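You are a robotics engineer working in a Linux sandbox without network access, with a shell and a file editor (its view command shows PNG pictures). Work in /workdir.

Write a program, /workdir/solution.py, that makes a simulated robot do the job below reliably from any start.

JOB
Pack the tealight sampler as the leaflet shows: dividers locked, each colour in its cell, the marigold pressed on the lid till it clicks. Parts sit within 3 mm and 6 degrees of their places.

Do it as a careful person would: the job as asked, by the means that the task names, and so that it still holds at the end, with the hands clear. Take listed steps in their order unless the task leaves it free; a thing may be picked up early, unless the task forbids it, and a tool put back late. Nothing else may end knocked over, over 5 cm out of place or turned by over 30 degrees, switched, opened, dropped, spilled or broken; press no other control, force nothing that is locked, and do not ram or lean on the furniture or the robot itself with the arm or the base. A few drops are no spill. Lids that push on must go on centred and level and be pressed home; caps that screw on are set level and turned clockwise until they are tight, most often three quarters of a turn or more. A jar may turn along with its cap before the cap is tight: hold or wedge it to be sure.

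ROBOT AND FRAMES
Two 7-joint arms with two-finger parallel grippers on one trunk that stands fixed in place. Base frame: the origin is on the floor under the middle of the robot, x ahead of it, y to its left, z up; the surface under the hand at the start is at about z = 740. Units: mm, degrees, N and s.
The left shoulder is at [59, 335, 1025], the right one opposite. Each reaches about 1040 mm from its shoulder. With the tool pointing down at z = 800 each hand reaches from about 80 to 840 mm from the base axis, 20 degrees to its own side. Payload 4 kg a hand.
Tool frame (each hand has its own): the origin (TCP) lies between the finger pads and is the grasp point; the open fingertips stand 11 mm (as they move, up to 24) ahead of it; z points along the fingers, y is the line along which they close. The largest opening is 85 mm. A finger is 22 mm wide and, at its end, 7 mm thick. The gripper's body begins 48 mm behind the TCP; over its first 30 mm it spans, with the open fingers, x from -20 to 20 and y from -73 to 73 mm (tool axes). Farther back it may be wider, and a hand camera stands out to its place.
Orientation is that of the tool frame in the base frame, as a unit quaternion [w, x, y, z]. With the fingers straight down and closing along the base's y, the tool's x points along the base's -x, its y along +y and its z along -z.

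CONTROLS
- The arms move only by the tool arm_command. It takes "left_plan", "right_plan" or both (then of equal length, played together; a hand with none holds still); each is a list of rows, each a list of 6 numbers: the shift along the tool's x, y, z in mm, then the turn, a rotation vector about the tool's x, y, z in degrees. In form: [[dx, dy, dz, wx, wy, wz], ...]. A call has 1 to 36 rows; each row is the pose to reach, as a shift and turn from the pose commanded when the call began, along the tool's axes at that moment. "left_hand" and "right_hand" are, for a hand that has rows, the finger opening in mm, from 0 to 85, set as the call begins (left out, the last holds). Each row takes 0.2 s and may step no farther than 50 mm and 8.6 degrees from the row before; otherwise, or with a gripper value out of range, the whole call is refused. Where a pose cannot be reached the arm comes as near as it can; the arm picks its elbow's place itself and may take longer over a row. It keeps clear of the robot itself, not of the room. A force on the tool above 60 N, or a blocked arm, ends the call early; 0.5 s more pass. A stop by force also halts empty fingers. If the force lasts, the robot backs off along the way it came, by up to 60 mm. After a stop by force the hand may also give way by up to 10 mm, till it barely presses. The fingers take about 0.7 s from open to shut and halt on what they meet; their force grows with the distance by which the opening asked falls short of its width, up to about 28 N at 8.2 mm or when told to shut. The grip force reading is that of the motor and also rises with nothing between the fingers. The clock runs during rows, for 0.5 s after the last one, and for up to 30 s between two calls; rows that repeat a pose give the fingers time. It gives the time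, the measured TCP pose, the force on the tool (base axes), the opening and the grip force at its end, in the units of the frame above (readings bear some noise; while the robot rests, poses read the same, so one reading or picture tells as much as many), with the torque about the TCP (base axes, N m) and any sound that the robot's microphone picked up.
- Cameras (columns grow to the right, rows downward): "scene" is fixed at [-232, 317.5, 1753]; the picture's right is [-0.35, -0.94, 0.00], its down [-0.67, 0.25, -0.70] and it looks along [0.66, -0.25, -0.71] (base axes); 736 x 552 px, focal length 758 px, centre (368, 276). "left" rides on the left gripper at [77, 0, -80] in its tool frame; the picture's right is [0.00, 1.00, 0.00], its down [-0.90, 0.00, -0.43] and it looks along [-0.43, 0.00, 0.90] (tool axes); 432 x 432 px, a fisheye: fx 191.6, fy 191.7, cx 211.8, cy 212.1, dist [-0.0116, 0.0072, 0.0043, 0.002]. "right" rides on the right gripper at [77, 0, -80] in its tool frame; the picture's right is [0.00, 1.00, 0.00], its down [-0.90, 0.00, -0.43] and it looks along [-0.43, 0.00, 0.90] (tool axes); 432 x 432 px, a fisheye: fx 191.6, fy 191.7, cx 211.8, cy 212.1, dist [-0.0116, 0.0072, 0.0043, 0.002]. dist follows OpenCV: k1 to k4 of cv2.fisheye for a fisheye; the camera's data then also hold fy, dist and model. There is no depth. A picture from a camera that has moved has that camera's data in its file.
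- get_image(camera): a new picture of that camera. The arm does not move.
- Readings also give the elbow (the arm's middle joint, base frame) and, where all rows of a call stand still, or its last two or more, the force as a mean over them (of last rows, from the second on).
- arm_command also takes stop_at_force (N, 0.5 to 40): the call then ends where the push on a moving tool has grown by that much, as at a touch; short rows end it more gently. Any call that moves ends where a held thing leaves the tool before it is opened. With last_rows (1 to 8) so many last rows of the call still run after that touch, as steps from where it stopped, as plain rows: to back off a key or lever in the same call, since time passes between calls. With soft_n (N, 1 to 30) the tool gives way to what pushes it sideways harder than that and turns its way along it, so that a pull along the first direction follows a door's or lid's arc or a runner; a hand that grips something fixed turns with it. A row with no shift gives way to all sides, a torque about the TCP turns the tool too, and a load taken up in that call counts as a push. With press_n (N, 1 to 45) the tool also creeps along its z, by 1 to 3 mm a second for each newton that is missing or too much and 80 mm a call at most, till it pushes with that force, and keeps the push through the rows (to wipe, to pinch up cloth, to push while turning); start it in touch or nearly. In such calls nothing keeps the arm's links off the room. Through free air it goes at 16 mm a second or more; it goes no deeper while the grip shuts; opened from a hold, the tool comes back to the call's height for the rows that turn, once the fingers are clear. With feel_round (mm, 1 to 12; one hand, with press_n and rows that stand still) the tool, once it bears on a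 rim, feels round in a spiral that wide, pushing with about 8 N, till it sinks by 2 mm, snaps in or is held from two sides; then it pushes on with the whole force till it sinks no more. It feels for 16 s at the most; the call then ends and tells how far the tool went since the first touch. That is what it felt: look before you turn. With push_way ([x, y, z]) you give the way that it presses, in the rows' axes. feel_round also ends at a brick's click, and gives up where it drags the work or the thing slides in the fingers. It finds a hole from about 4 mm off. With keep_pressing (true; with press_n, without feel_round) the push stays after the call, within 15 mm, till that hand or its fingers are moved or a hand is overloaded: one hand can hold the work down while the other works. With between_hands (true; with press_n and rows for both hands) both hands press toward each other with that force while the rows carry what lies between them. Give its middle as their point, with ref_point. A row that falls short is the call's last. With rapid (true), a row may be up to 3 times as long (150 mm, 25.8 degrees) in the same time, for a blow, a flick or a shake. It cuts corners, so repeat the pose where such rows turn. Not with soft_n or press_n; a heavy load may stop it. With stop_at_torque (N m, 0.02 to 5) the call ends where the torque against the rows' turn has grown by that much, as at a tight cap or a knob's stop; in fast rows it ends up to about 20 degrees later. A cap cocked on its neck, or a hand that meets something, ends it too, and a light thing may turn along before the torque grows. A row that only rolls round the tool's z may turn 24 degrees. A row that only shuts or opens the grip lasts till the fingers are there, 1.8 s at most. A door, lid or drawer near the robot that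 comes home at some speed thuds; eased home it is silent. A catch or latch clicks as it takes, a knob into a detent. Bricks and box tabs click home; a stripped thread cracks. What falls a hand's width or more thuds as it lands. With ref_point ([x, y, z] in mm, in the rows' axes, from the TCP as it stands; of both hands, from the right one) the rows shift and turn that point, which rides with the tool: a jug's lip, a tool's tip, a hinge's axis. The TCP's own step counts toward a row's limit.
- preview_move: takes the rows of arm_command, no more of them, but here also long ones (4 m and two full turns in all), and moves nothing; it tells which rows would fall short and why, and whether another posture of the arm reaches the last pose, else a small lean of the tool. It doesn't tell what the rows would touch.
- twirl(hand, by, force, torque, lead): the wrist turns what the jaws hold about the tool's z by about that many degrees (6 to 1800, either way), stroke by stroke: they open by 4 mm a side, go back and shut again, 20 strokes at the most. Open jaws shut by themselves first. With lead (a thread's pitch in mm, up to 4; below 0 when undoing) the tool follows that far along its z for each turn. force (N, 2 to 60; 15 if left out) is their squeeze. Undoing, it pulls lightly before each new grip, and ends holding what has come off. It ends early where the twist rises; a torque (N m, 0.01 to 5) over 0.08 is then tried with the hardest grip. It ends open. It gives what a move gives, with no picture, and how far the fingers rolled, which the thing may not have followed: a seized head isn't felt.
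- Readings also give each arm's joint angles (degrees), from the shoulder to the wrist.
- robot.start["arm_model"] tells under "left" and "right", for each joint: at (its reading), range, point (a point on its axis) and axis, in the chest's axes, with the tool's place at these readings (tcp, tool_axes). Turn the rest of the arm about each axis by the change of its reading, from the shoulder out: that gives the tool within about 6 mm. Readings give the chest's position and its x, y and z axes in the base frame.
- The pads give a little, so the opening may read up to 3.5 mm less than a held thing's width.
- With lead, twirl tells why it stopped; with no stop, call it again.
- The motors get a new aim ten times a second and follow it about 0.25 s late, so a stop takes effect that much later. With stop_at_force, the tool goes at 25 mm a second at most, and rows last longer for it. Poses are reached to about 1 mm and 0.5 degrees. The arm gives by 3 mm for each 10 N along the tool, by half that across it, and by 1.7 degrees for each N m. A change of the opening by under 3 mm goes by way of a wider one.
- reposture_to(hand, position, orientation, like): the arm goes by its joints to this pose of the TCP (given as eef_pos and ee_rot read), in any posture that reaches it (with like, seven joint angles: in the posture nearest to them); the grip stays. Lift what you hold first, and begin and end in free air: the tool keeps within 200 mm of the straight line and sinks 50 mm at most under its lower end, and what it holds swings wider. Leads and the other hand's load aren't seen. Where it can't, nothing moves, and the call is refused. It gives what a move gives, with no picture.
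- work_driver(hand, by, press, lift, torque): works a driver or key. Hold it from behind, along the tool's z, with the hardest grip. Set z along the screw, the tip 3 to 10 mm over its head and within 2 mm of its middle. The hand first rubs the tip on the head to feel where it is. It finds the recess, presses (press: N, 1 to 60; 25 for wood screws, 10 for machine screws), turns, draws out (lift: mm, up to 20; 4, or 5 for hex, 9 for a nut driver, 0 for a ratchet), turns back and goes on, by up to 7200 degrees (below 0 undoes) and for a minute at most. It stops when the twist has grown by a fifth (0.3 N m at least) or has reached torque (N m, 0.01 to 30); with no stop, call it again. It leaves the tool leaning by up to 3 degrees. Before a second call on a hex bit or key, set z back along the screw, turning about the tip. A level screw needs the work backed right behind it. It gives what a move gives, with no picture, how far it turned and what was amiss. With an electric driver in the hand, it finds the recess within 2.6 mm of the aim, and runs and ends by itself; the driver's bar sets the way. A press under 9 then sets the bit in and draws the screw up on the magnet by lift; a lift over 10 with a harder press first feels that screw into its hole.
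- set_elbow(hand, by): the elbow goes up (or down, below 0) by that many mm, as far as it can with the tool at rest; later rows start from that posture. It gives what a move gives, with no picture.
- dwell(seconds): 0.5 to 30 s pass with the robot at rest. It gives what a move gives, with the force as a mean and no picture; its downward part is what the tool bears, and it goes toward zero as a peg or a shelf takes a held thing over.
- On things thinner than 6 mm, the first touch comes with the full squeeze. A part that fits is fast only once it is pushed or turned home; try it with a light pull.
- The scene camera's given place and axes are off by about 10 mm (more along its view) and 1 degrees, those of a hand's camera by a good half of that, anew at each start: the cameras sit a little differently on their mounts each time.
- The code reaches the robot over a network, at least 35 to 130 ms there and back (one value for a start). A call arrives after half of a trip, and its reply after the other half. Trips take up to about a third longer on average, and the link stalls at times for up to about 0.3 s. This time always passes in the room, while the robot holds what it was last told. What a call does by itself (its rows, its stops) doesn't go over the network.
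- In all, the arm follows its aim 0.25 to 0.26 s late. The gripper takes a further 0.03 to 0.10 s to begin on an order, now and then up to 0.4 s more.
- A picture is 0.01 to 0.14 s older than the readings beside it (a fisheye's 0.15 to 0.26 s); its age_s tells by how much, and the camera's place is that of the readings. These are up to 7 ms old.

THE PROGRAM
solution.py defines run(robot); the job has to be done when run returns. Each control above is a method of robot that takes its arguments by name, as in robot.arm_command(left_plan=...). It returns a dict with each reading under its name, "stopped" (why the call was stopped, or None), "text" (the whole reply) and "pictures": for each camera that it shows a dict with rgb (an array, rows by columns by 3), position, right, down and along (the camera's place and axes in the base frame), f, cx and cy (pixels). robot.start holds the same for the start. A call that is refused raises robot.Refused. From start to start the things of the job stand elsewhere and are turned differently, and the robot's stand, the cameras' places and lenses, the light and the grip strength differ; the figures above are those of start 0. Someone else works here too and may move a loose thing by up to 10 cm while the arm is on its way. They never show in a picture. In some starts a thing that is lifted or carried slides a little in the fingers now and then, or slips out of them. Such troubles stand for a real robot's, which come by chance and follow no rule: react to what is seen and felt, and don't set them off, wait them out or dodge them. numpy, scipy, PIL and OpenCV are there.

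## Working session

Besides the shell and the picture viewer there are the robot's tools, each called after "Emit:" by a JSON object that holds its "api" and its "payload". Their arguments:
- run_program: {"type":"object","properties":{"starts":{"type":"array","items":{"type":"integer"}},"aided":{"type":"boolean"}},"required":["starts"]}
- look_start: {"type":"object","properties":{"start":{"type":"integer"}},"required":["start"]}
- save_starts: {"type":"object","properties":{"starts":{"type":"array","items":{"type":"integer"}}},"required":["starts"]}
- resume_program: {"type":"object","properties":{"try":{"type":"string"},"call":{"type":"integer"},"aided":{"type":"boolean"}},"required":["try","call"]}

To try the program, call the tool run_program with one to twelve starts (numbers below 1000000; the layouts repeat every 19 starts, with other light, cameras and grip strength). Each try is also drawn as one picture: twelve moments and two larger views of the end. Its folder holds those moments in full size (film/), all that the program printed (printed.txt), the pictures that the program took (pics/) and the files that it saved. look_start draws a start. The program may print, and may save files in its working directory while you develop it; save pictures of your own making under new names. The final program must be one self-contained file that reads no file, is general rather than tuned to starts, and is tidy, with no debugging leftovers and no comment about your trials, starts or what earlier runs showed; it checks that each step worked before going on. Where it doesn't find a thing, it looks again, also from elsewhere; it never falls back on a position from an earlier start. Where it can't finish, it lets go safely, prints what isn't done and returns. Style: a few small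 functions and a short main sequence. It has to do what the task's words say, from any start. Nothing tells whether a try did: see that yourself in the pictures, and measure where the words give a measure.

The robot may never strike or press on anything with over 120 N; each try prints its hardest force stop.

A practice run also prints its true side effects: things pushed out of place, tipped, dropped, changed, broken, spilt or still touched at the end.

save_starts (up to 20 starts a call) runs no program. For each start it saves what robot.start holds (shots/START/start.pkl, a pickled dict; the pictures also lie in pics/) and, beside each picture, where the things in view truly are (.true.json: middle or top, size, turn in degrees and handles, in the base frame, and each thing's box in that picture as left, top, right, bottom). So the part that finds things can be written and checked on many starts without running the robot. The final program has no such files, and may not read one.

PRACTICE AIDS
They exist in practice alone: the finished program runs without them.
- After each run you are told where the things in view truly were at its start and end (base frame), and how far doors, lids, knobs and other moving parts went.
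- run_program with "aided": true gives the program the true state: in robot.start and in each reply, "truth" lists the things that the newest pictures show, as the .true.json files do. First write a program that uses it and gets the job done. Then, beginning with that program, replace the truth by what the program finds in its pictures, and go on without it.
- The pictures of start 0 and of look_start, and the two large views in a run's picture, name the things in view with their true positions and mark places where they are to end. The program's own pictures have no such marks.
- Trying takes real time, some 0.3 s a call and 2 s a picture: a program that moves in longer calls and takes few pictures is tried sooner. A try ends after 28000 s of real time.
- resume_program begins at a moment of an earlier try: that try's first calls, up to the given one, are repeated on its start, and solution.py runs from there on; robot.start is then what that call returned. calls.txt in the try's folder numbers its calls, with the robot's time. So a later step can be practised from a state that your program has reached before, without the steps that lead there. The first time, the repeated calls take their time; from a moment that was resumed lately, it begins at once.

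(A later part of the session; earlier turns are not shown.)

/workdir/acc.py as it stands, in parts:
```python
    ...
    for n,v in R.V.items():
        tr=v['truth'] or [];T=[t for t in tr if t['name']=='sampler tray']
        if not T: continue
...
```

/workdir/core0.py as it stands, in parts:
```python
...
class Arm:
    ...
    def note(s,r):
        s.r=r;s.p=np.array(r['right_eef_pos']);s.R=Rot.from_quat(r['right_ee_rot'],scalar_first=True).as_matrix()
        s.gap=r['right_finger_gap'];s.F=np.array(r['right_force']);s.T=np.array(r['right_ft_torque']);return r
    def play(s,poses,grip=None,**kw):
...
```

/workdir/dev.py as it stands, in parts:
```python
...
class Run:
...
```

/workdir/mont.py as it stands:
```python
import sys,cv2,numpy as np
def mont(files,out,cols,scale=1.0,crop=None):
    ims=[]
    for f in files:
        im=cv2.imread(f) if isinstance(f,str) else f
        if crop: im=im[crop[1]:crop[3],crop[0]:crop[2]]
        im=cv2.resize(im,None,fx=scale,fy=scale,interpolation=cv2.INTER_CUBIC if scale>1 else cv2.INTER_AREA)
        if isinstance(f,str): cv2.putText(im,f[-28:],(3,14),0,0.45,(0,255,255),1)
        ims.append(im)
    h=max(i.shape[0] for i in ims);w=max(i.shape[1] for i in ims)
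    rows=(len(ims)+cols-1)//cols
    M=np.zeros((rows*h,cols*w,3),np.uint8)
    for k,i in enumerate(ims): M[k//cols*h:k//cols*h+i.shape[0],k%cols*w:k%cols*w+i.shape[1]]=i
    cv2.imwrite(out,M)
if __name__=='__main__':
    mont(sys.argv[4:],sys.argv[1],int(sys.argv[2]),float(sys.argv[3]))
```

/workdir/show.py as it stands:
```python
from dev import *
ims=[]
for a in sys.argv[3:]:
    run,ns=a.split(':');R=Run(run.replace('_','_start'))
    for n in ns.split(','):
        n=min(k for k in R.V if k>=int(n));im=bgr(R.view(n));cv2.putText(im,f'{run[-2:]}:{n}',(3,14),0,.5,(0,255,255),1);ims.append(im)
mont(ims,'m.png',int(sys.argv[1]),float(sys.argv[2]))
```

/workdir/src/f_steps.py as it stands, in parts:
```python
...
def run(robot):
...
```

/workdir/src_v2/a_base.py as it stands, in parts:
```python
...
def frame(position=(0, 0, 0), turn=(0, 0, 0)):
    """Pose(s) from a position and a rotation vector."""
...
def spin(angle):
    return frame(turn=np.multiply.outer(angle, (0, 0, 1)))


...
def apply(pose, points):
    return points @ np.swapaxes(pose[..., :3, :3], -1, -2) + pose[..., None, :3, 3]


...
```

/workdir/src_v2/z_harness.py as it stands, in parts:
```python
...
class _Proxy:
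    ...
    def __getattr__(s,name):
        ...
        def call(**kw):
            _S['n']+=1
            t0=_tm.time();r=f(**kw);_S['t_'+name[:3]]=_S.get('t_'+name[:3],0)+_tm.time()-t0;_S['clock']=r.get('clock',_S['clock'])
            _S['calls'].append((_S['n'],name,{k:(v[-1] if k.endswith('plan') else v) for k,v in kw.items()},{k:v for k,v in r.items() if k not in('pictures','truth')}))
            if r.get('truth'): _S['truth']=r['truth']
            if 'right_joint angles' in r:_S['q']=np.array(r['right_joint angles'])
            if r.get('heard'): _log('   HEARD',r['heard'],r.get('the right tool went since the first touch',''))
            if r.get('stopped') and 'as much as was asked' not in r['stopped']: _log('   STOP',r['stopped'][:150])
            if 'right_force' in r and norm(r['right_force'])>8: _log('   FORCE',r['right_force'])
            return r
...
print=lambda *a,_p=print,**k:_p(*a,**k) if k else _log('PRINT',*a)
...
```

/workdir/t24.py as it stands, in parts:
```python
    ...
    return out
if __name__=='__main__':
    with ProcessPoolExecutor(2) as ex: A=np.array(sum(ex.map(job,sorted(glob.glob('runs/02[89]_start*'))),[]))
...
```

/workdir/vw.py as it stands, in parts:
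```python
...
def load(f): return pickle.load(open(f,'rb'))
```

```bash
cd /workdir; sed -n 10,112p runs/029_start40/log.txt | grep -av search | cut -c1-190
```

```text
  28   68 STEP draw_tray_near
  28   68 STEP lock_divider long divider
  28   68 PICK long divider
  28   68   plan lean -15 skew 0 span 335 effort 0.5
  30   83   fit measure long  q1.00 [ 324 -449  768   90    0] d [-0.1 -1.7  0.1] vs true [0.1 0.9 0. ] yaw 0.1 tilt 0 
  30   83   plan lean -10 skew 0 span 322 effort 0.1
  34   91   touch 3 left 0.2  err [-0.4  0.6 -0.1  0.1  0.   0.1] gap 14.2 q [ 18 131 -36  30 -21]
  39   96   fit still_there tray q1.00 [ 454 -450  769   90    0] d [-0.2  0.6  0.1] vs true [-0.5 -0.1  0.8] yaw 0.3 tilt 0 
  41  104   sway 2.5 left 2.7 err [-0.7 -0.1 -2.6 -0.3  0.3 -0.3] gap 2.0
  46  112   fit measure_tray tray q1.00 [ 454 -451  769   91    0] d [-1.3  0.1  0.6] vs true [-0.1 -0.1  0.8] yaw -0.2 tilt 0 
  48  120   touch 4 left -0.3 stopped err [ 0.5 -0.2  0.3  0.2  0.   0.1] gap 0.0 q [ 11 117 -13  30 -59]
  48  120 STEP lock_divider long divider
  48  120 PICK long divider
  48  120   plan lean -15 skew 0 span 304 effort 0.1
  50  123   fit measure long  q0.98 [ 284 -449  768   90    0] d [-0.4 -1.7  0.1] vs true [0.1 0.7 0. ] yaw 0.1 tilt 0 
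  50  123   plan lean -15 skew 0 span 306 effort 0.0
  53  128   touch 3 left 0.4  err [-0.7  0.4 -0.2  0.  -0.4  0.2] gap 15.1 q [  5 134 -29  30 -20]
  57  134   fit still_there tray q1.00 [ 454 -452  769   91    0] d [-0.7  0.2 -0. ] vs true [-0.2 -0.8  0.8] yaw -0.3 tilt 0 
  59  141   sway 2.5 left 4.6 err [-0.9  0.5 -4.5  0.2 -0.  -0.2] gap 1.9
  63  149   fit measure_tray tray q1.00 [ 453 -451  769   91    0] d [-0.4  0.8  0.2] vs true [0.2 0.5 0.8] yaw 0.0 tilt 0 
  65  156   touch 4 left -0.4 stopped err [-0.5 -0.8  0.4 -0.2  0.2  0.2] gap 0.1 q [ 15 108 -16  36 -59]
  65  156 STEP lock_divider short divider
  65  156 PICK short divider
  65  156   plan lean -5 skew 0 span 415 effort 0.3
  67  161   fit measure short q1.00 [ 319 -623  768    0    0] d [1.  1.3 0.2] vs true [0.1 0.1 0. ] yaw 0.2 tilt 0 
  67  161   plan lean -5 skew 0 span 415 effort 0.0
  70  168   touch 3 left 0.6  err [-0.  -1.  -0.6  0.  -0.  -0.1] gap 15.9 q [ -3 113  10  34  37]
  74  173   fit still_there tray q1.00 [ 454 -452  769   91    0] d [-0.2 -0.4 -0. ] vs true [0.6 0.3 0.8] yaw 0.0 tilt 0 
  76  181   sway 2.5 left -0.2 err [-0.1 -0.1  0.2 -0.2 -0.   0.5] gap 2.0
  80  186   fit measure_tray tray q1.00 [ 453 -452  769   91    0] d [-0.3 -0.1 -0.2] vs true [-0.8  0.3  0.8] yaw -0.2 tilt 0 
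  82  192   touch 4 left -0.4 stopped err [ 0.1 -0.2  0.4 -0.1  0.1  0.1] gap 0.1 q [ -5 112   6  32  13]
  82  192 STEP lock_divider short divider
  82  192 PICK short divider
  82  192   plan lean 0 skew 0 span 429 effort 0.0
  85  197   fit measure short q1.00 [ 319 -665  768    0    0] d [0.8 1.4 0. ] vs true [-0.1  0.1  0. ] yaw 0.0 tilt 0 
  85  197   plan lean 0 skew 0 span 429 effort 0.0
  88  204   touch 3 left -0.9  err [-0.7 -1.7  0.9  0.1 -0.2 -0.2] gap 14.9 q [ -5 110   6  32  47]
  92  209   fit still_there tray q1.00 [ 454 -452  769   91    0] d [-0.7 -0.4 -0. ] vs true [-0.3 -0.5  0.8] yaw -0.2 tilt 0 
  94  216   sway 2.5 left 7.6 err [ 0.2 -0.6 -7.6  0.3 -0.1 -0.1] gap 2.1
  98  222   fit measure_tray tray q1.00 [ 454 -456  769   90    0] d [-3.9 -1.  -0.5] vs true [-0.8  0.4  0.8] yaw 0.3 tilt 0 
 100  227   touch 4 left -0.4 stopped err [ 1.3 -0.2  0.4 -0.2 -0.   0.1] gap 0.3 q [ -4 109   4  34  19]
 100  227 STEP lock_divider short divider
 100  227 PICK short divider
 100  227   plan lean 0 skew 0 span 463 effort 0.0
 102  231   fit measure short q1.00 [ 319 -707  768    0    0] d [1.4 1.4 0.1] vs true [0.4 0.2 0. ] yaw 0.1 tilt 0 
 102  231   plan lean 0 skew 0 span 462 effort 0.0
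 105  237   touch 3 left -0.6  err [-0.2  1.   0.6  0.2 -0.1  0.1] gap 14.4 q [ -4 103   5  37  52]
 109  243   fit still_there tray q1.00 [ 455 -456  769   90    0] d [-0.4 -0.6 -0.1] vs true [-0.1 -0.   0.8] yaw 0.3 tilt 0 
 111  250   sway 2.5 left 7.2 err [ 0.2  0.5 -7.2  0.  -0.   0.2] gap 2.1
 115  256   fit measure_tray tray q1.00 [ 453 -454  769   91    0] d [1.6 0.9 0.2] vs true [-0.6 -0.   0.8] yaw 0.5 tilt 0 
 117  260   touch 4 left 6.0 stopped err [ 1.7 -0.7 -6.   0.2  0.1 -0.1] gap 0.0 q [ -3 114   3  32  10]
 118  264   sway 5 left 5.4 err [ 0.8 -0.3 -5.4  0.1  0.1  0.3] gap 0.0
 120  266   fit measure_tray tray q1.00 [ 453 -454  769   91    0] d [-0.3  0.2  0. ] vs true [-0.9 -0.3  0.8] yaw 0.5 tilt 0 
 122  272   touch 4 left 6.0 stopped err [ 1.1 -0.2 -6.  -0.1 -0.3  0.2] gap 0.3 q [ -2 114   3  32   9]
 123  276   sway 5 left 4.8 err [-0.3 -2.  -4.8  0.1  0.2  0.1] gap 0.3
 126  279   fit measure_tray tray q1.00 [ 453 -455  769   91    0] d [-0.3 -0.2  0. ] vs true [-0.7  0.5  0.8] yaw 0.6 tilt 0 
 128  285   touch 4 left 6.1 stopped err [ 1.5 -0.  -6.1 -0.2 -0.2 -0. ] gap 0.1 q [ -2 114   3  32   9]
 129  288   sway 5 left 5.2 err [ 1.8 -1.5 -5.2 -0.1 -0.   0.1] gap 0.1
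 131  291   fit measure_tray tray q1.00 [ 453 -455  769   91    0] d [-0.1 -0.2 -0. ] vs true [-0.5  0.3  0.8] yaw 0.5 tilt 0 
 133  296   touch 4 left 5.9 stopped err [ 1.5  0.2 -5.9 -0.3 -0.3  0.1] gap 0.0 q [ -2 114   3  32   9]
 134  300   sway 5 left 5.4 err [ 1.8  0.6 -5.4  0.  -0.1 -0. ] gap 0.0
 134  300 TROUBLE the short divider does not sit in its slot [-13  34  -2 114   3  32  10]
 134  300 PRINT Trouble: the short divider does not sit in its slot
 151  332   fit measure_tray tray q1.00 [ 453 -455  769   91    0] d [-0.3  0.1  0. ] vs true [-0.6  0.   0.8] yaw 0.5 tilt 0 
 169  369 NOTE found short divider [ 453. -414.  773.    4.    6.] vs true [-0.8 -3.3 -0.4] yaw -0.2 tilt 21
 169  369   plan lean -6 skew 0 span 438 effort 13.9
 173  393   touch 3 left -1.7  err [0.2 0.5 1.7 0.2 0.1 0. ] gap 15.3 q [ 22 109 -19  41  33]
 178  399   fit still_there tray q1.00 [ 454 -458  769   90    0] d [-2.8 -0.5 -0.2] vs true [-0.1  0.2  0.8] yaw 0.3 tilt 0 
 180  406   sway 2.5 left 9.6 err [ 0.2 -1.3 -9.6  0.3  0.2  0.2] gap 2.1
 184  412   fit measure_tray tray q1.00 [ 454 -457  769   90    0] d [-1.9 -0.8 -0.6] vs true [-0.8  0.1  0.8] yaw -0.1 tilt 0 
 186  416   touch 4 left 7.1 stopped err [ 0.9 -0.5 -7.1  0.1 -0.1  0.1] gap 0.1 q [ 10 114 -10  33  21]
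 187  420   sway 5 left 6.7 err [ 1.4  0.  -6.7 -0.1  0.5  0.4] gap 0.1
 189  422   fit measure_tray tray q1.00 [ 454 -457  769   90    0] d [ 0.  -0.2 -0. ] vs true [-0.6  0.2  0.8] yaw -0.1 tilt 0 
 191  428   touch 4 left 7.2 stopped err [-0.1  0.7 -7.2  0.2 -0.  -0.1] gap 0.2 q [  9 114 -10  33  21]
 192  431   sway 5 left 6.8 err [ 0.1 -0.2 -6.8 -0.1  0.1 -0.2] gap 0.2
 194  434   fit measure_tray tray q1.00 [ 454 -457  769   90    0] d [ 0.1  0.1 -0. ] vs true [-0.7  0.2  0.8] yaw -0.1 tilt 0 
 196  439   touch 4 left 7.3 stopped err [-0.2  0.9 -7.3 -0.2  0.  -0. ] gap 0.2 q [  9 114  -9  33  20]
 197  443   sway 5 left 6.6 err [ 0.1  0.2 -6.6 -0.2  0.3  0.2] gap 0.2
 199  445   fit measure_tray tray q1.00 [ 455 -457  769   90    0] d [ 0.1 -0.3  0.1] vs true [-0.4  0.3  0.8] yaw -0.1 tilt 0 
 201  450   touch 4 left 7.3 stopped err [ 2.7  0.5 -7.3 -0.  -0.2 -0.1] gap 0.3 q [  9 113  -9  33  20]
 202  454   sway 5 left 6.4 err [ 3.1 -0.  -6.4  0.5 -0.1 -0.2] gap 0.3
 202  454 TROUBLE the short divider does not sit in its slot [ -6  34   8 113  -9  33  21]
 202  454 PRINT Trouble: the short divider does not sit in its slot
 218  483   fit measure_tray tray q1.00 [ 454 -457  769   90    0] d [-0.1  0.2 -0.1] vs true [-0.5  0.2  0.8] yaw -0.1 tilt 0 
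```

```bash
cd /workdir; for d in runs/028_start* runs/029_start*; do echo -n "$d: "; grep -a "sway 2.5" $d/log.txt | awk '{printf "%s ", $6}'; echo; done; grep -ah "sway 5" runs/028*/log.txt runs/029*/log.txt | cut -c1-100
```

```text
runs/028_start38: 0.3 -0.7 -0.5 6.8 2.2 0.1 
runs/028_start41: 6.4 3.3 2.8 3.7 7.0 5.8 
runs/028_start43: 4.6 0.7 1.4 2.5 2.9 1.4 
runs/028_start44: 4.6 1.5 4.4 3.4 6.9 5.0 
runs/028_start45: 1.7 -0.7 -0.4 1.7 -0.5 0.8 
runs/028_start46: -0.1 -0.3 -0.7 -0.4 -0.3 0.6 
runs/028_start47: 1.1 -0.5 0.2 0.2 0.1 1.8 
runs/028_start48: 4.6 1.2 5.3 2.8 3.4 4.0 
runs/028_start49: -0.1 1.9 0.2 0.1 0.1 -0.3 
runs/028_start50: 4.5 5.4 3.2 3.8 7.5 1.1 
runs/028_start54: 0.4 1.1 -0.1 0.0 0.0 1.1 
runs/028_start55: -0.3 3.0 -0.1 -0.3 -0.3 0.3 
runs/029_start39: 5.0 9.9 6.8 3.9 7.5 3.1 
runs/029_start40: 2.7 4.6 -0.2 7.6 7.2 9.6 1.6 
runs/029_start42: 4.0 3.9 3.2 3.2 4.5 
runs/029_start51: 1.9 5.6 3.6 5.7 3.5 
runs/029_start52: 4.2 2.9 3.0 8.0 3.4 3.5 
runs/029_start53: 3.3 5.7 3.5 8.2 7.0 
runs/029_start56: 5.5 3.4 3.7 3.8 6.4 18.9 18.4 
runs/029_start57: 
 104  228   sway 5 left 5.8 err [ 0.8  1.1 -5.7 -0.1  0.3  0.5] gap 0.1
 113  265   sway 5 left 6.7 err [ 0.3 -0.6 -6.7  0.4  0.1  0.3] gap 0.0
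 137  306   sway 5 left 7.0 err [ 0.8  0.1 -7.   0.3 -0.   0.4] gap 0.2
 142  317   sway 5 left 7.2 err [ 0.8 -0.2 -7.2 -0.1  0.2  0.3] gap 0.1
 118  264   sway 5 left 5.4 err [ 0.8 -0.3 -5.4  0.1  0.1  0.3] gap 0.0
 123  276   sway 5 left 4.8 err [-0.3 -2.  -4.8  0.1  0.2  0.1] gap 0.3
 129  288   sway 5 left 5.2 err [ 1.8 -1.5 -5.2 -0.1 -0.   0.1] gap 0.1
 134  300   sway 5 left 5.4 err [ 1.8  0.6 -5.4  0.  -0.1 -0. ] gap 0.0
 187  420   sway 5 left 6.7 err [ 1.4  0.  -6.7 -0.1  0.5  0.4] gap 0.1
 192  431   sway 5 left 6.8 err [ 0.1 -0.2 -6.8 -0.1  0.1 -0.2] gap 0.2
 197  443   sway 5 left 6.6 err [ 0.1  0.2 -6.6 -0.2  0.3  0.2] gap 0.2
 202  454   sway 5 left 6.4 err [ 3.1 -0.  -6.4  0.5 -0.1 -0.2] gap 0.3
```

```bash
cd /workdir; cat > t25.py <<'E'
from dev import *
def loc(run,ns):
    R=Run(run)
    for n in ns:
        n=min(k for k in R.V if k>=n);tr=R.V[n]['truth'];T=[t for t in tr if t['name']=='sampler tray'][0];F=frame(T['centre'])@spin(T['yaw'])
        print(run[-2:],n,T['centre'],T['yaw'],'|',' ; '.join('%s %s y%.1f t%s'%(t['name'][0],apply(inv(F),np.array([t['centre']],float))[0].round(1),(t['yaw']-T['yaw']+45)%180-45,t.get('tilt')) for t in tr if 'divider' in t['name'] and norm(np.array(t['centre'])-T['centre'])<70))
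if __name__=='__main__':
    loc('029_start40',(74,80,92,98,109,115,120,126,178,184,189,240,250,256))
    R=Run('029_start40')
    for c in R.D['calls']:
        if c[2].get('press_n'): print(c[0],c[3]['right_force'],c[3]['right_ft_torque'],c[3]['text'][-200:].replace('\n',' | '))
E
python3 t25.py; python3 show.py 4 1.0 029_40:92,98,109,115
```

```text
40 74 [453.0, -452.0, 758.0] -89.0 | l [ 0.4 23.   1. ] y0.0 t0 ; l [ -0.4 -22.    1. ] y0.0 t0 ; s [ 1.  1. 31.] y90.0 t0
40 80 [454.0, -452.0, 758.0] -89.0 | l [ 0.4 22.   1. ] y0.0 t0 ; l [ -0.4 -23.    1. ] y0.0 t0 ; s [-0. -1.  1.] y90.0 t0
40 92 [454.0, -452.0, 758.0] -89.0 | l [-0.6 22.   1. ] y0.0 t0 ; l [ -0.4 -23.    1. ] y0.0 t0 ; s [-0. -1.  1.] y90.0 t0 ; s [45.  -1.8 25. ] y90.0 t1
40 98 [455.0, -456.0, 758.0] -90.0 | l [ 0. 22.  1.] y0.0 t1 ; l [ -1. -23.   1.] y0.0 t0 ; s [0. 0. 1.] y89.0 t0 ; s [44. -1.  7.] y91.0 t11
40 109 [455.0, -456.0, 758.0] -90.0 | l [ 0. 22.  1.] y0.0 t0 ; l [ -1. -23.   1.] y0.0 t0 ; s [0. 0. 1.] y89.0 t0 ; s [45.  0.  1.] y88.0 t3 ; s [-46.  -2.  27.] y90.0 t0
40 115 [454.0, -454.0, 758.0] -90.0 | l [ 0. 22.  1.] y0.0 t0 ; l [  0. -23.   1.] y0.0 t0 ; s [0. 0. 1.] y90.0 t0 ; s [45.  0.  1.] y88.0 t1 ; s [-44.   0.   7.] y92.0 t10
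40 120 [454.0, -454.0, 758.0] -90.0 | l [ 1. 22.  1.] y0.0 t0 ; l [  1. -23.   1.] y0.0 t0 ; s [1. 0. 1.] y90.0 t2 ; s [46.  0.  1.] y90.0 t0 ; s [-43.  -1.   7.] y94.0 t7
40 126 [454.0, -455.0, 758.0] -90.0 | l [ 0. 22.  1.] y0.0 t0 ; l [  0. -23.   1.] y0.0 t0 ; s [ 0. -1.  1.] y91.0 t1 ; s [45.  0.  1.] y90.0 t0 ; s [-44.  -1.   7.] y94.0 t6
40 178 [454.0, -458.0, 758.0] -90.0 | l [ 0. 22.  1.] y0.0 t0 ; l [  0. -23.   1.] y0.0 t0 ; s [ 0. -1.  1.] y89.0 t1 ; s [45. -1.  1.] y89.0 t0 ; s [-46.  -1.  29.] y91.0 t0
40 184 [455.0, -457.0, 758.0] -90.0 | l [ 1. 22.  1.] y0.0 t0 ; l [  0. -23.   1.] y0.0 t0 ; s [ 0. -1.  1.] y88.0 t0 ; s [45. -1.  1.] y89.0 t0 ; s [-49.   0.   9.] y90.0 t0
40 189 [455.0, -457.0, 758.0] -90.0 | l [ 1. 22.  1.] y0.0 t0 ; l [  0. -23.   1.] y0.0 t0 ; s [ 0. -1.  1.] y89.0 t0 ; s [45. -1.  1.] y89.0 t0 ; s [-48.   0.   9.] y91.0 t0
40 247 [455.0, -457.0, 758.0] -90.0 | l [ 0. 23.  1.] y0.0 t0 ; l [  0. -22.   1.] y0.0 t0 ; s [0. 0. 1.] y89.0 t0 ; s [45.  0.  1.] y89.0 t0 ; s [-45.   0.  27.] y90.0 t1
40 254 [455.0, -457.0, 758.0] -90.0 | l [ 0. 22.  1.] y0.0 t0 ; l [ -1. -23.   1.] y0.0 t0 ; s [0. 0. 1.] y89.0 t0 ; s [45.  0.  1.] y89.0 t0 ; s [-45.   0.   1.] y90.0 t0
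40 259 [455.0, -457.0, 758.0] -90.0 | l [ 0. 22.  1.] y0.0 t0 ; l [ -1. -23.   1.] y0.0 t0 ; s [0. 0. 1.] y89.0 t0 ; s [45.  0.  1.] y89.0 t0 ; s [-45.   0.   1.] y90.0 t0
41 [1.3, 1.4, 1.3] [-0.13, -0.02, 0.03] right_elbow: [314.7, -384.0, 1357.5] | right joints allow a turn about the tool's z of: [170.0, -300.0] | chest position: [0.1, 0.0, 1024.7] | chest axes: [[1.0, 0.0, 0.0], [0.0, 1.0, 0.0], [0.0, 0.0, 1.0]]
59 [-0.9, 0.7, 0.2] [0.03, 0.01, 0.0] right_elbow: [312.5, -434.0, 1340.1] | right joints allow a turn about the tool's z of: [160.0, -300.0] | chest position: [0.1, 0.0, 1024.7] | chest axes: [[1.0, 0.0, 0.0], [0.0, 1.0, 0.0], [0.0, 0.0, 1.0]]
76 [-0.1, 0.5, 1.2] [0.0, -0.02, -0.03] right_elbow: [304.1, -422.6, 1350.4] | right joints allow a turn about the tool's z of: [250.0, -220.0] | chest position: [0.1, 0.0, 1024.7] | chest axes: [[1.0, 0.0, 0.0], [0.0, 1.0, 0.0], [0.0, 0.0, 1.0]]
94 [-0.5, 0.9, 0.0] [-0.02, -0.01, 0.0] right_elbow: [288.8, -446.9, 1360.6] | right joints allow a turn about the tool's z of: [260.0, -210.0] | chest position: [0.1, 0.0, 1024.7] | chest axes: [[1.0, 0.0, 0.0], [0.0, 1.0, 0.0], [0.0, 0.0, 1.0]]
111 [-0.1, -0.6, 1.9] [0.0, 0.07, -0.01] lbow: [294.2, -390.0, 1368.2] | right joints allow a turn about the tool's z of: [250.0, -230.0] | chest position: [0.1, 0.0, 1024.7] | chest axes: [[1.0, 0.0, 0.0001], [0.0, 1.0, 0.0], [-0.0001, 0.0, 1.0]]
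118 [-1.1, 2.5, 4.4] [0.05, 0.03, -0.01] 287.2, -394.0, 1373.1] | right joints allow a turn about the tool's z of: [250.0, -230.0] | chest position: [0.0, 0.1, 1024.7] | chest axes: [[1.0, 0.0, 0.0001], [0.0, 1.0, -0.0001], [-0.0001, 0.0001, 1.0]]
123 [-0.5, 1.4, 4.6] [0.04, 0.04, 0.02] 290.0, -390.9, 1374.2] | right joints allow a turn about the tool's z of: [250.0, -230.0] | chest position: [0.0, 0.1, 1024.7] | chest axes: [[1.0, 0.0, 0.0001], [0.0, 1.0, -0.0001], [-0.0001, 0.0001, 1.0]]
129 [-0.3, 2.3, 6.1] [0.01, 0.1, -0.03] 289.7, -385.9, 1375.4] | right joints allow a turn about the tool's z of: [250.0, -230.0] | chest position: [0.0, 0.1, 1024.7] | chest axes: [[1.0, 0.0, 0.0001], [0.0, 1.0, -0.0001], [-0.0001, 0.0001, 1.0]]
134 [-2.1, 0.5, 6.1] [-0.03, 0.1, 0.03] 291.7, -389.3, 1371.8] | right joints allow a turn about the tool's z of: [250.0, -220.0] | chest position: [0.0, 0.1, 1024.7] | chest axes: [[1.0, 0.0, 0.0001], [0.0, 1.0, -0.0001], [-0.0001, 0.0001, 1.0]]
180 [0.3, 0.0, 0.5] [0.0, -0.01, 0.02] right_elbow: [301.1, -359.0, 1366.8] | right joints allow a turn about the tool's z of: [250.0, -230.0] | chest position: [0.1, 0.0, 1024.7] | chest axes: [[1.0, 0.0, 0.0], [0.0, 1.0, 0.0], [0.0, 0.0, 1.0]]
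187 [0.1, 0.7, 4.5] [0.01, 0.03, -0.02] 290.9, -358.4, 1373.0] | right joints allow a turn about the tool's z of: [250.0, -230.0] | chest position: [0.0, 0.1, 1024.7] | chest axes: [[1.0, 0.0, 0.0001], [0.0, 1.0, -0.0001], [-0.0001, 0.0001, 1.0]]
192 [-0.4, 0.1, 4.8] [-0.02, 0.01, 0.0] 294.1, -358.8, 1372.0] | right joints allow a turn about the tool's z of: [250.0, -230.0] | chest position: [0.0, 0.1, 1024.7] | chest axes: [[1.0, 0.0, 0.0001], [0.0, 1.0, -0.0001], [-0.0001, 0.0001, 1.0]]
197 [0.4, -0.1, 4.3] [0.05, 0.0, 0.02] 292.7, -359.6, 1373.1] | right joints allow a turn about the tool's z of: [250.0, -230.0] | chest position: [0.0, 0.1, 1024.7] | chest axes: [[1.0, 0.0, 0.0001], [0.0, 1.0, -0.0001], [-0.0001, 0.0001, 1.0]]
202 [-0.5, -0.4, 5.4] [0.01, 0.04, -0.04] 296.7, -361.8, 1370.8] | right joints allow a turn about the tool's z of: [250.0, -220.0] | chest position: [0.0, 0.1, 1024.7] | chest axes: [[1.0, 0.0, 0.0001], [0.0, 1.0, -0.0001], [-0.0001, 0.0001, 1.0]]
249 [1.3, -0.2, 1.9] [-0.01, 0.07, -0.01] right_elbow: [313.4, -326.1, 1362.5] | right joints allow a turn about the tool's z of: [250.0, -230.0] | chest position: [0.1, 0.0, 1024.7] | chest axes: [[1.0, 0.0, 0.0], [0.0, 1.0, 0.0], [0.0, 0.0, 1.0]]
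705 [0.0, -0.4, 1.0] [0.0, 0.0, 0.0] right_elbow: [306.6, -372.9, 1363.2] | right joints allow a turn about the tool's z of: [270.0, -200.0] | chest position: [0.1, 0.0, 1024.7] | chest axes: [[1.0, 0.0, 0.0], [0.0, 1.0, 0.0], [0.0, 0.0, 1.0]]
712 [-0.3, 0.5, 2.7] [-0.03, -0.01, 0.0] lbow: [317.0, -361.7, 1354.0] | right joints allow a turn about the tool's z of: [230.0, -240.0] | chest position: [0.1, 0.0, 1024.7] | chest axes: [[1.0, 0.0, 0.0001], [0.0, 1.0, 0.0], [-0.0001, 0.0, 1.0]]
```

View /workdir/m.png

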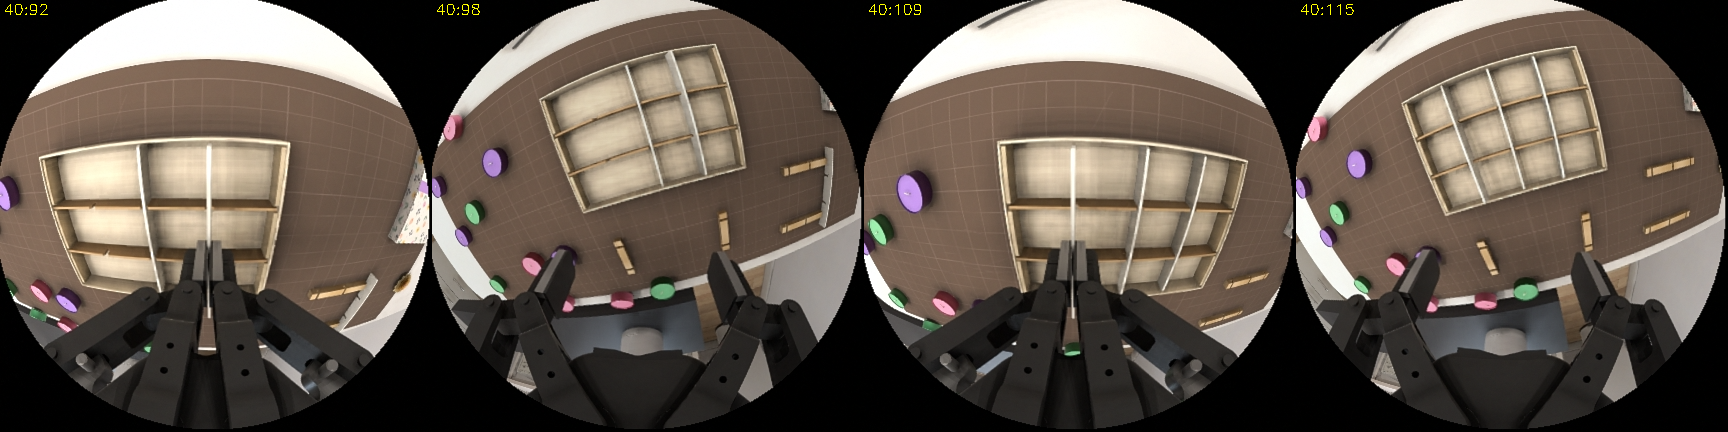

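```bash
cd /workdir; python3 - <<'E'
import pickle,glob,numpy as np
np.set_printoptions(precision=2,suppress=True,linewidth=200)
Q={}
for d in sorted(glob.glob('runs/02[89]_start*')):
    D=pickle.load(open(d+'/dev.pkl','rb'))
    for f in D['fits']:
        if f['who']=='still_there':
            l=D['views'][f['views'][0]]['load'][0].split()[-1]
            Q.setdefault(l,[]).append((f['q'],np.linalg.norm((f['out']-f['pose'])[:2,3])))
for k,v in Q.items(): print(k,len(v));print(np.percentile(np.array(v),(0,5,25,50,75,90,95,100),axis=0).T)
for d in sorted(glob.glob('runs/028_start4[4567]'))+['runs/029_start40','runs/029_start39']:
    D=pickle.load(open(d+'/dev.pkl','rb'))
    F=np.array([c[3]['right_force'] for c in D['calls'] if c[1]=='get_image' and 'right_force' in c[3]])
    print(d,F.mean(0),F.std(0),[(c[3]['right_force'][2],round(c[3]['clock']-D['calls'][i-1][3]['clock'],1)) for i,c in enumerate(D['calls']) if c[2].get('press_n')==2.5])
E
```

```text
divider 97
[[0.83 0.93 1.   1.   1.   1.   1.   1.  ]
 [0.14 0.21 0.37 0.6  0.75 0.89 1.05 2.87]]
tealight 219
[[0.   0.78 0.96 1.   1.   1.   1.   1.  ]
 [0.   0.11 0.37 0.57 0.83 1.1  1.2  1.71]]
marigold 13
[[0.86 0.87 0.9  0.94 0.99 1.   1.   1.  ]
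 [0.32 0.36 0.65 0.75 0.93 1.08 1.22 1.41]]
runs/028_start44 nan nan [(0.7, 6.3), (0.2, 6.2), (-0.3, 6.3), (-0.3, 6.2), (3.8, 6.2), (0.1, 6.3)]
runs/028_start45 nan nan [(1.0, 6.2), (3.4, 6.2), (3.1, 6.1), (1.1, 6.2), (2.4, 6.1), (2.1, 6.2)]
runs/028_start46 nan nan [(1.9, 6.3), (3.1, 6.2), (2.5, 6.2), (2.3, 6.2), (3.2, 6.2), (1.8, 6.3)]
runs/028_start47 nan nan [(0.2, 6.2), (2.7, 6.2), (2.8, 6.2), (2.8, 6.2), (2.8, 6.2), (-0.9, 6.2)]
runs/029_start40 nan nan [(1.3, 6.2), (0.2, 6.2), (1.2, 6.2), (0.0, 6.2), (1.9, 6.2), (0.5, 6.2), (1.9, 6.2)]
runs/029_start39 nan nan [(-0.9, 6.1), (-0.6, 6.1), (-0.1, 6.2), (-0.4, 6.2), (4.9, 6.2), (-0.5, 6.2)]<stdin>:14: RuntimeWarning: Mean of empty slice.
numpy/_core/_methods.py:144: RuntimeWarning: invalid value encountered in scalar divide
  ret = ret.dtype.type(ret / rcount)
numpy/_core/_methods.py:222: RuntimeWarning: Degrees of freedom <= 0 for slice
  ret = _var(a, axis=axis, dtype=dtype, out=out, ddof=ddof,
numpy/_core/_methods.py:180: RuntimeWarning: invalid value encountered in divide
  arrmean = um.true_divide(arrmean, div, out=arrmean,
numpy/_core/_methods.py:214: RuntimeWarning: invalid value encountered in scalar divide
  ret = ret.dtype.type(ret / rcount)
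```

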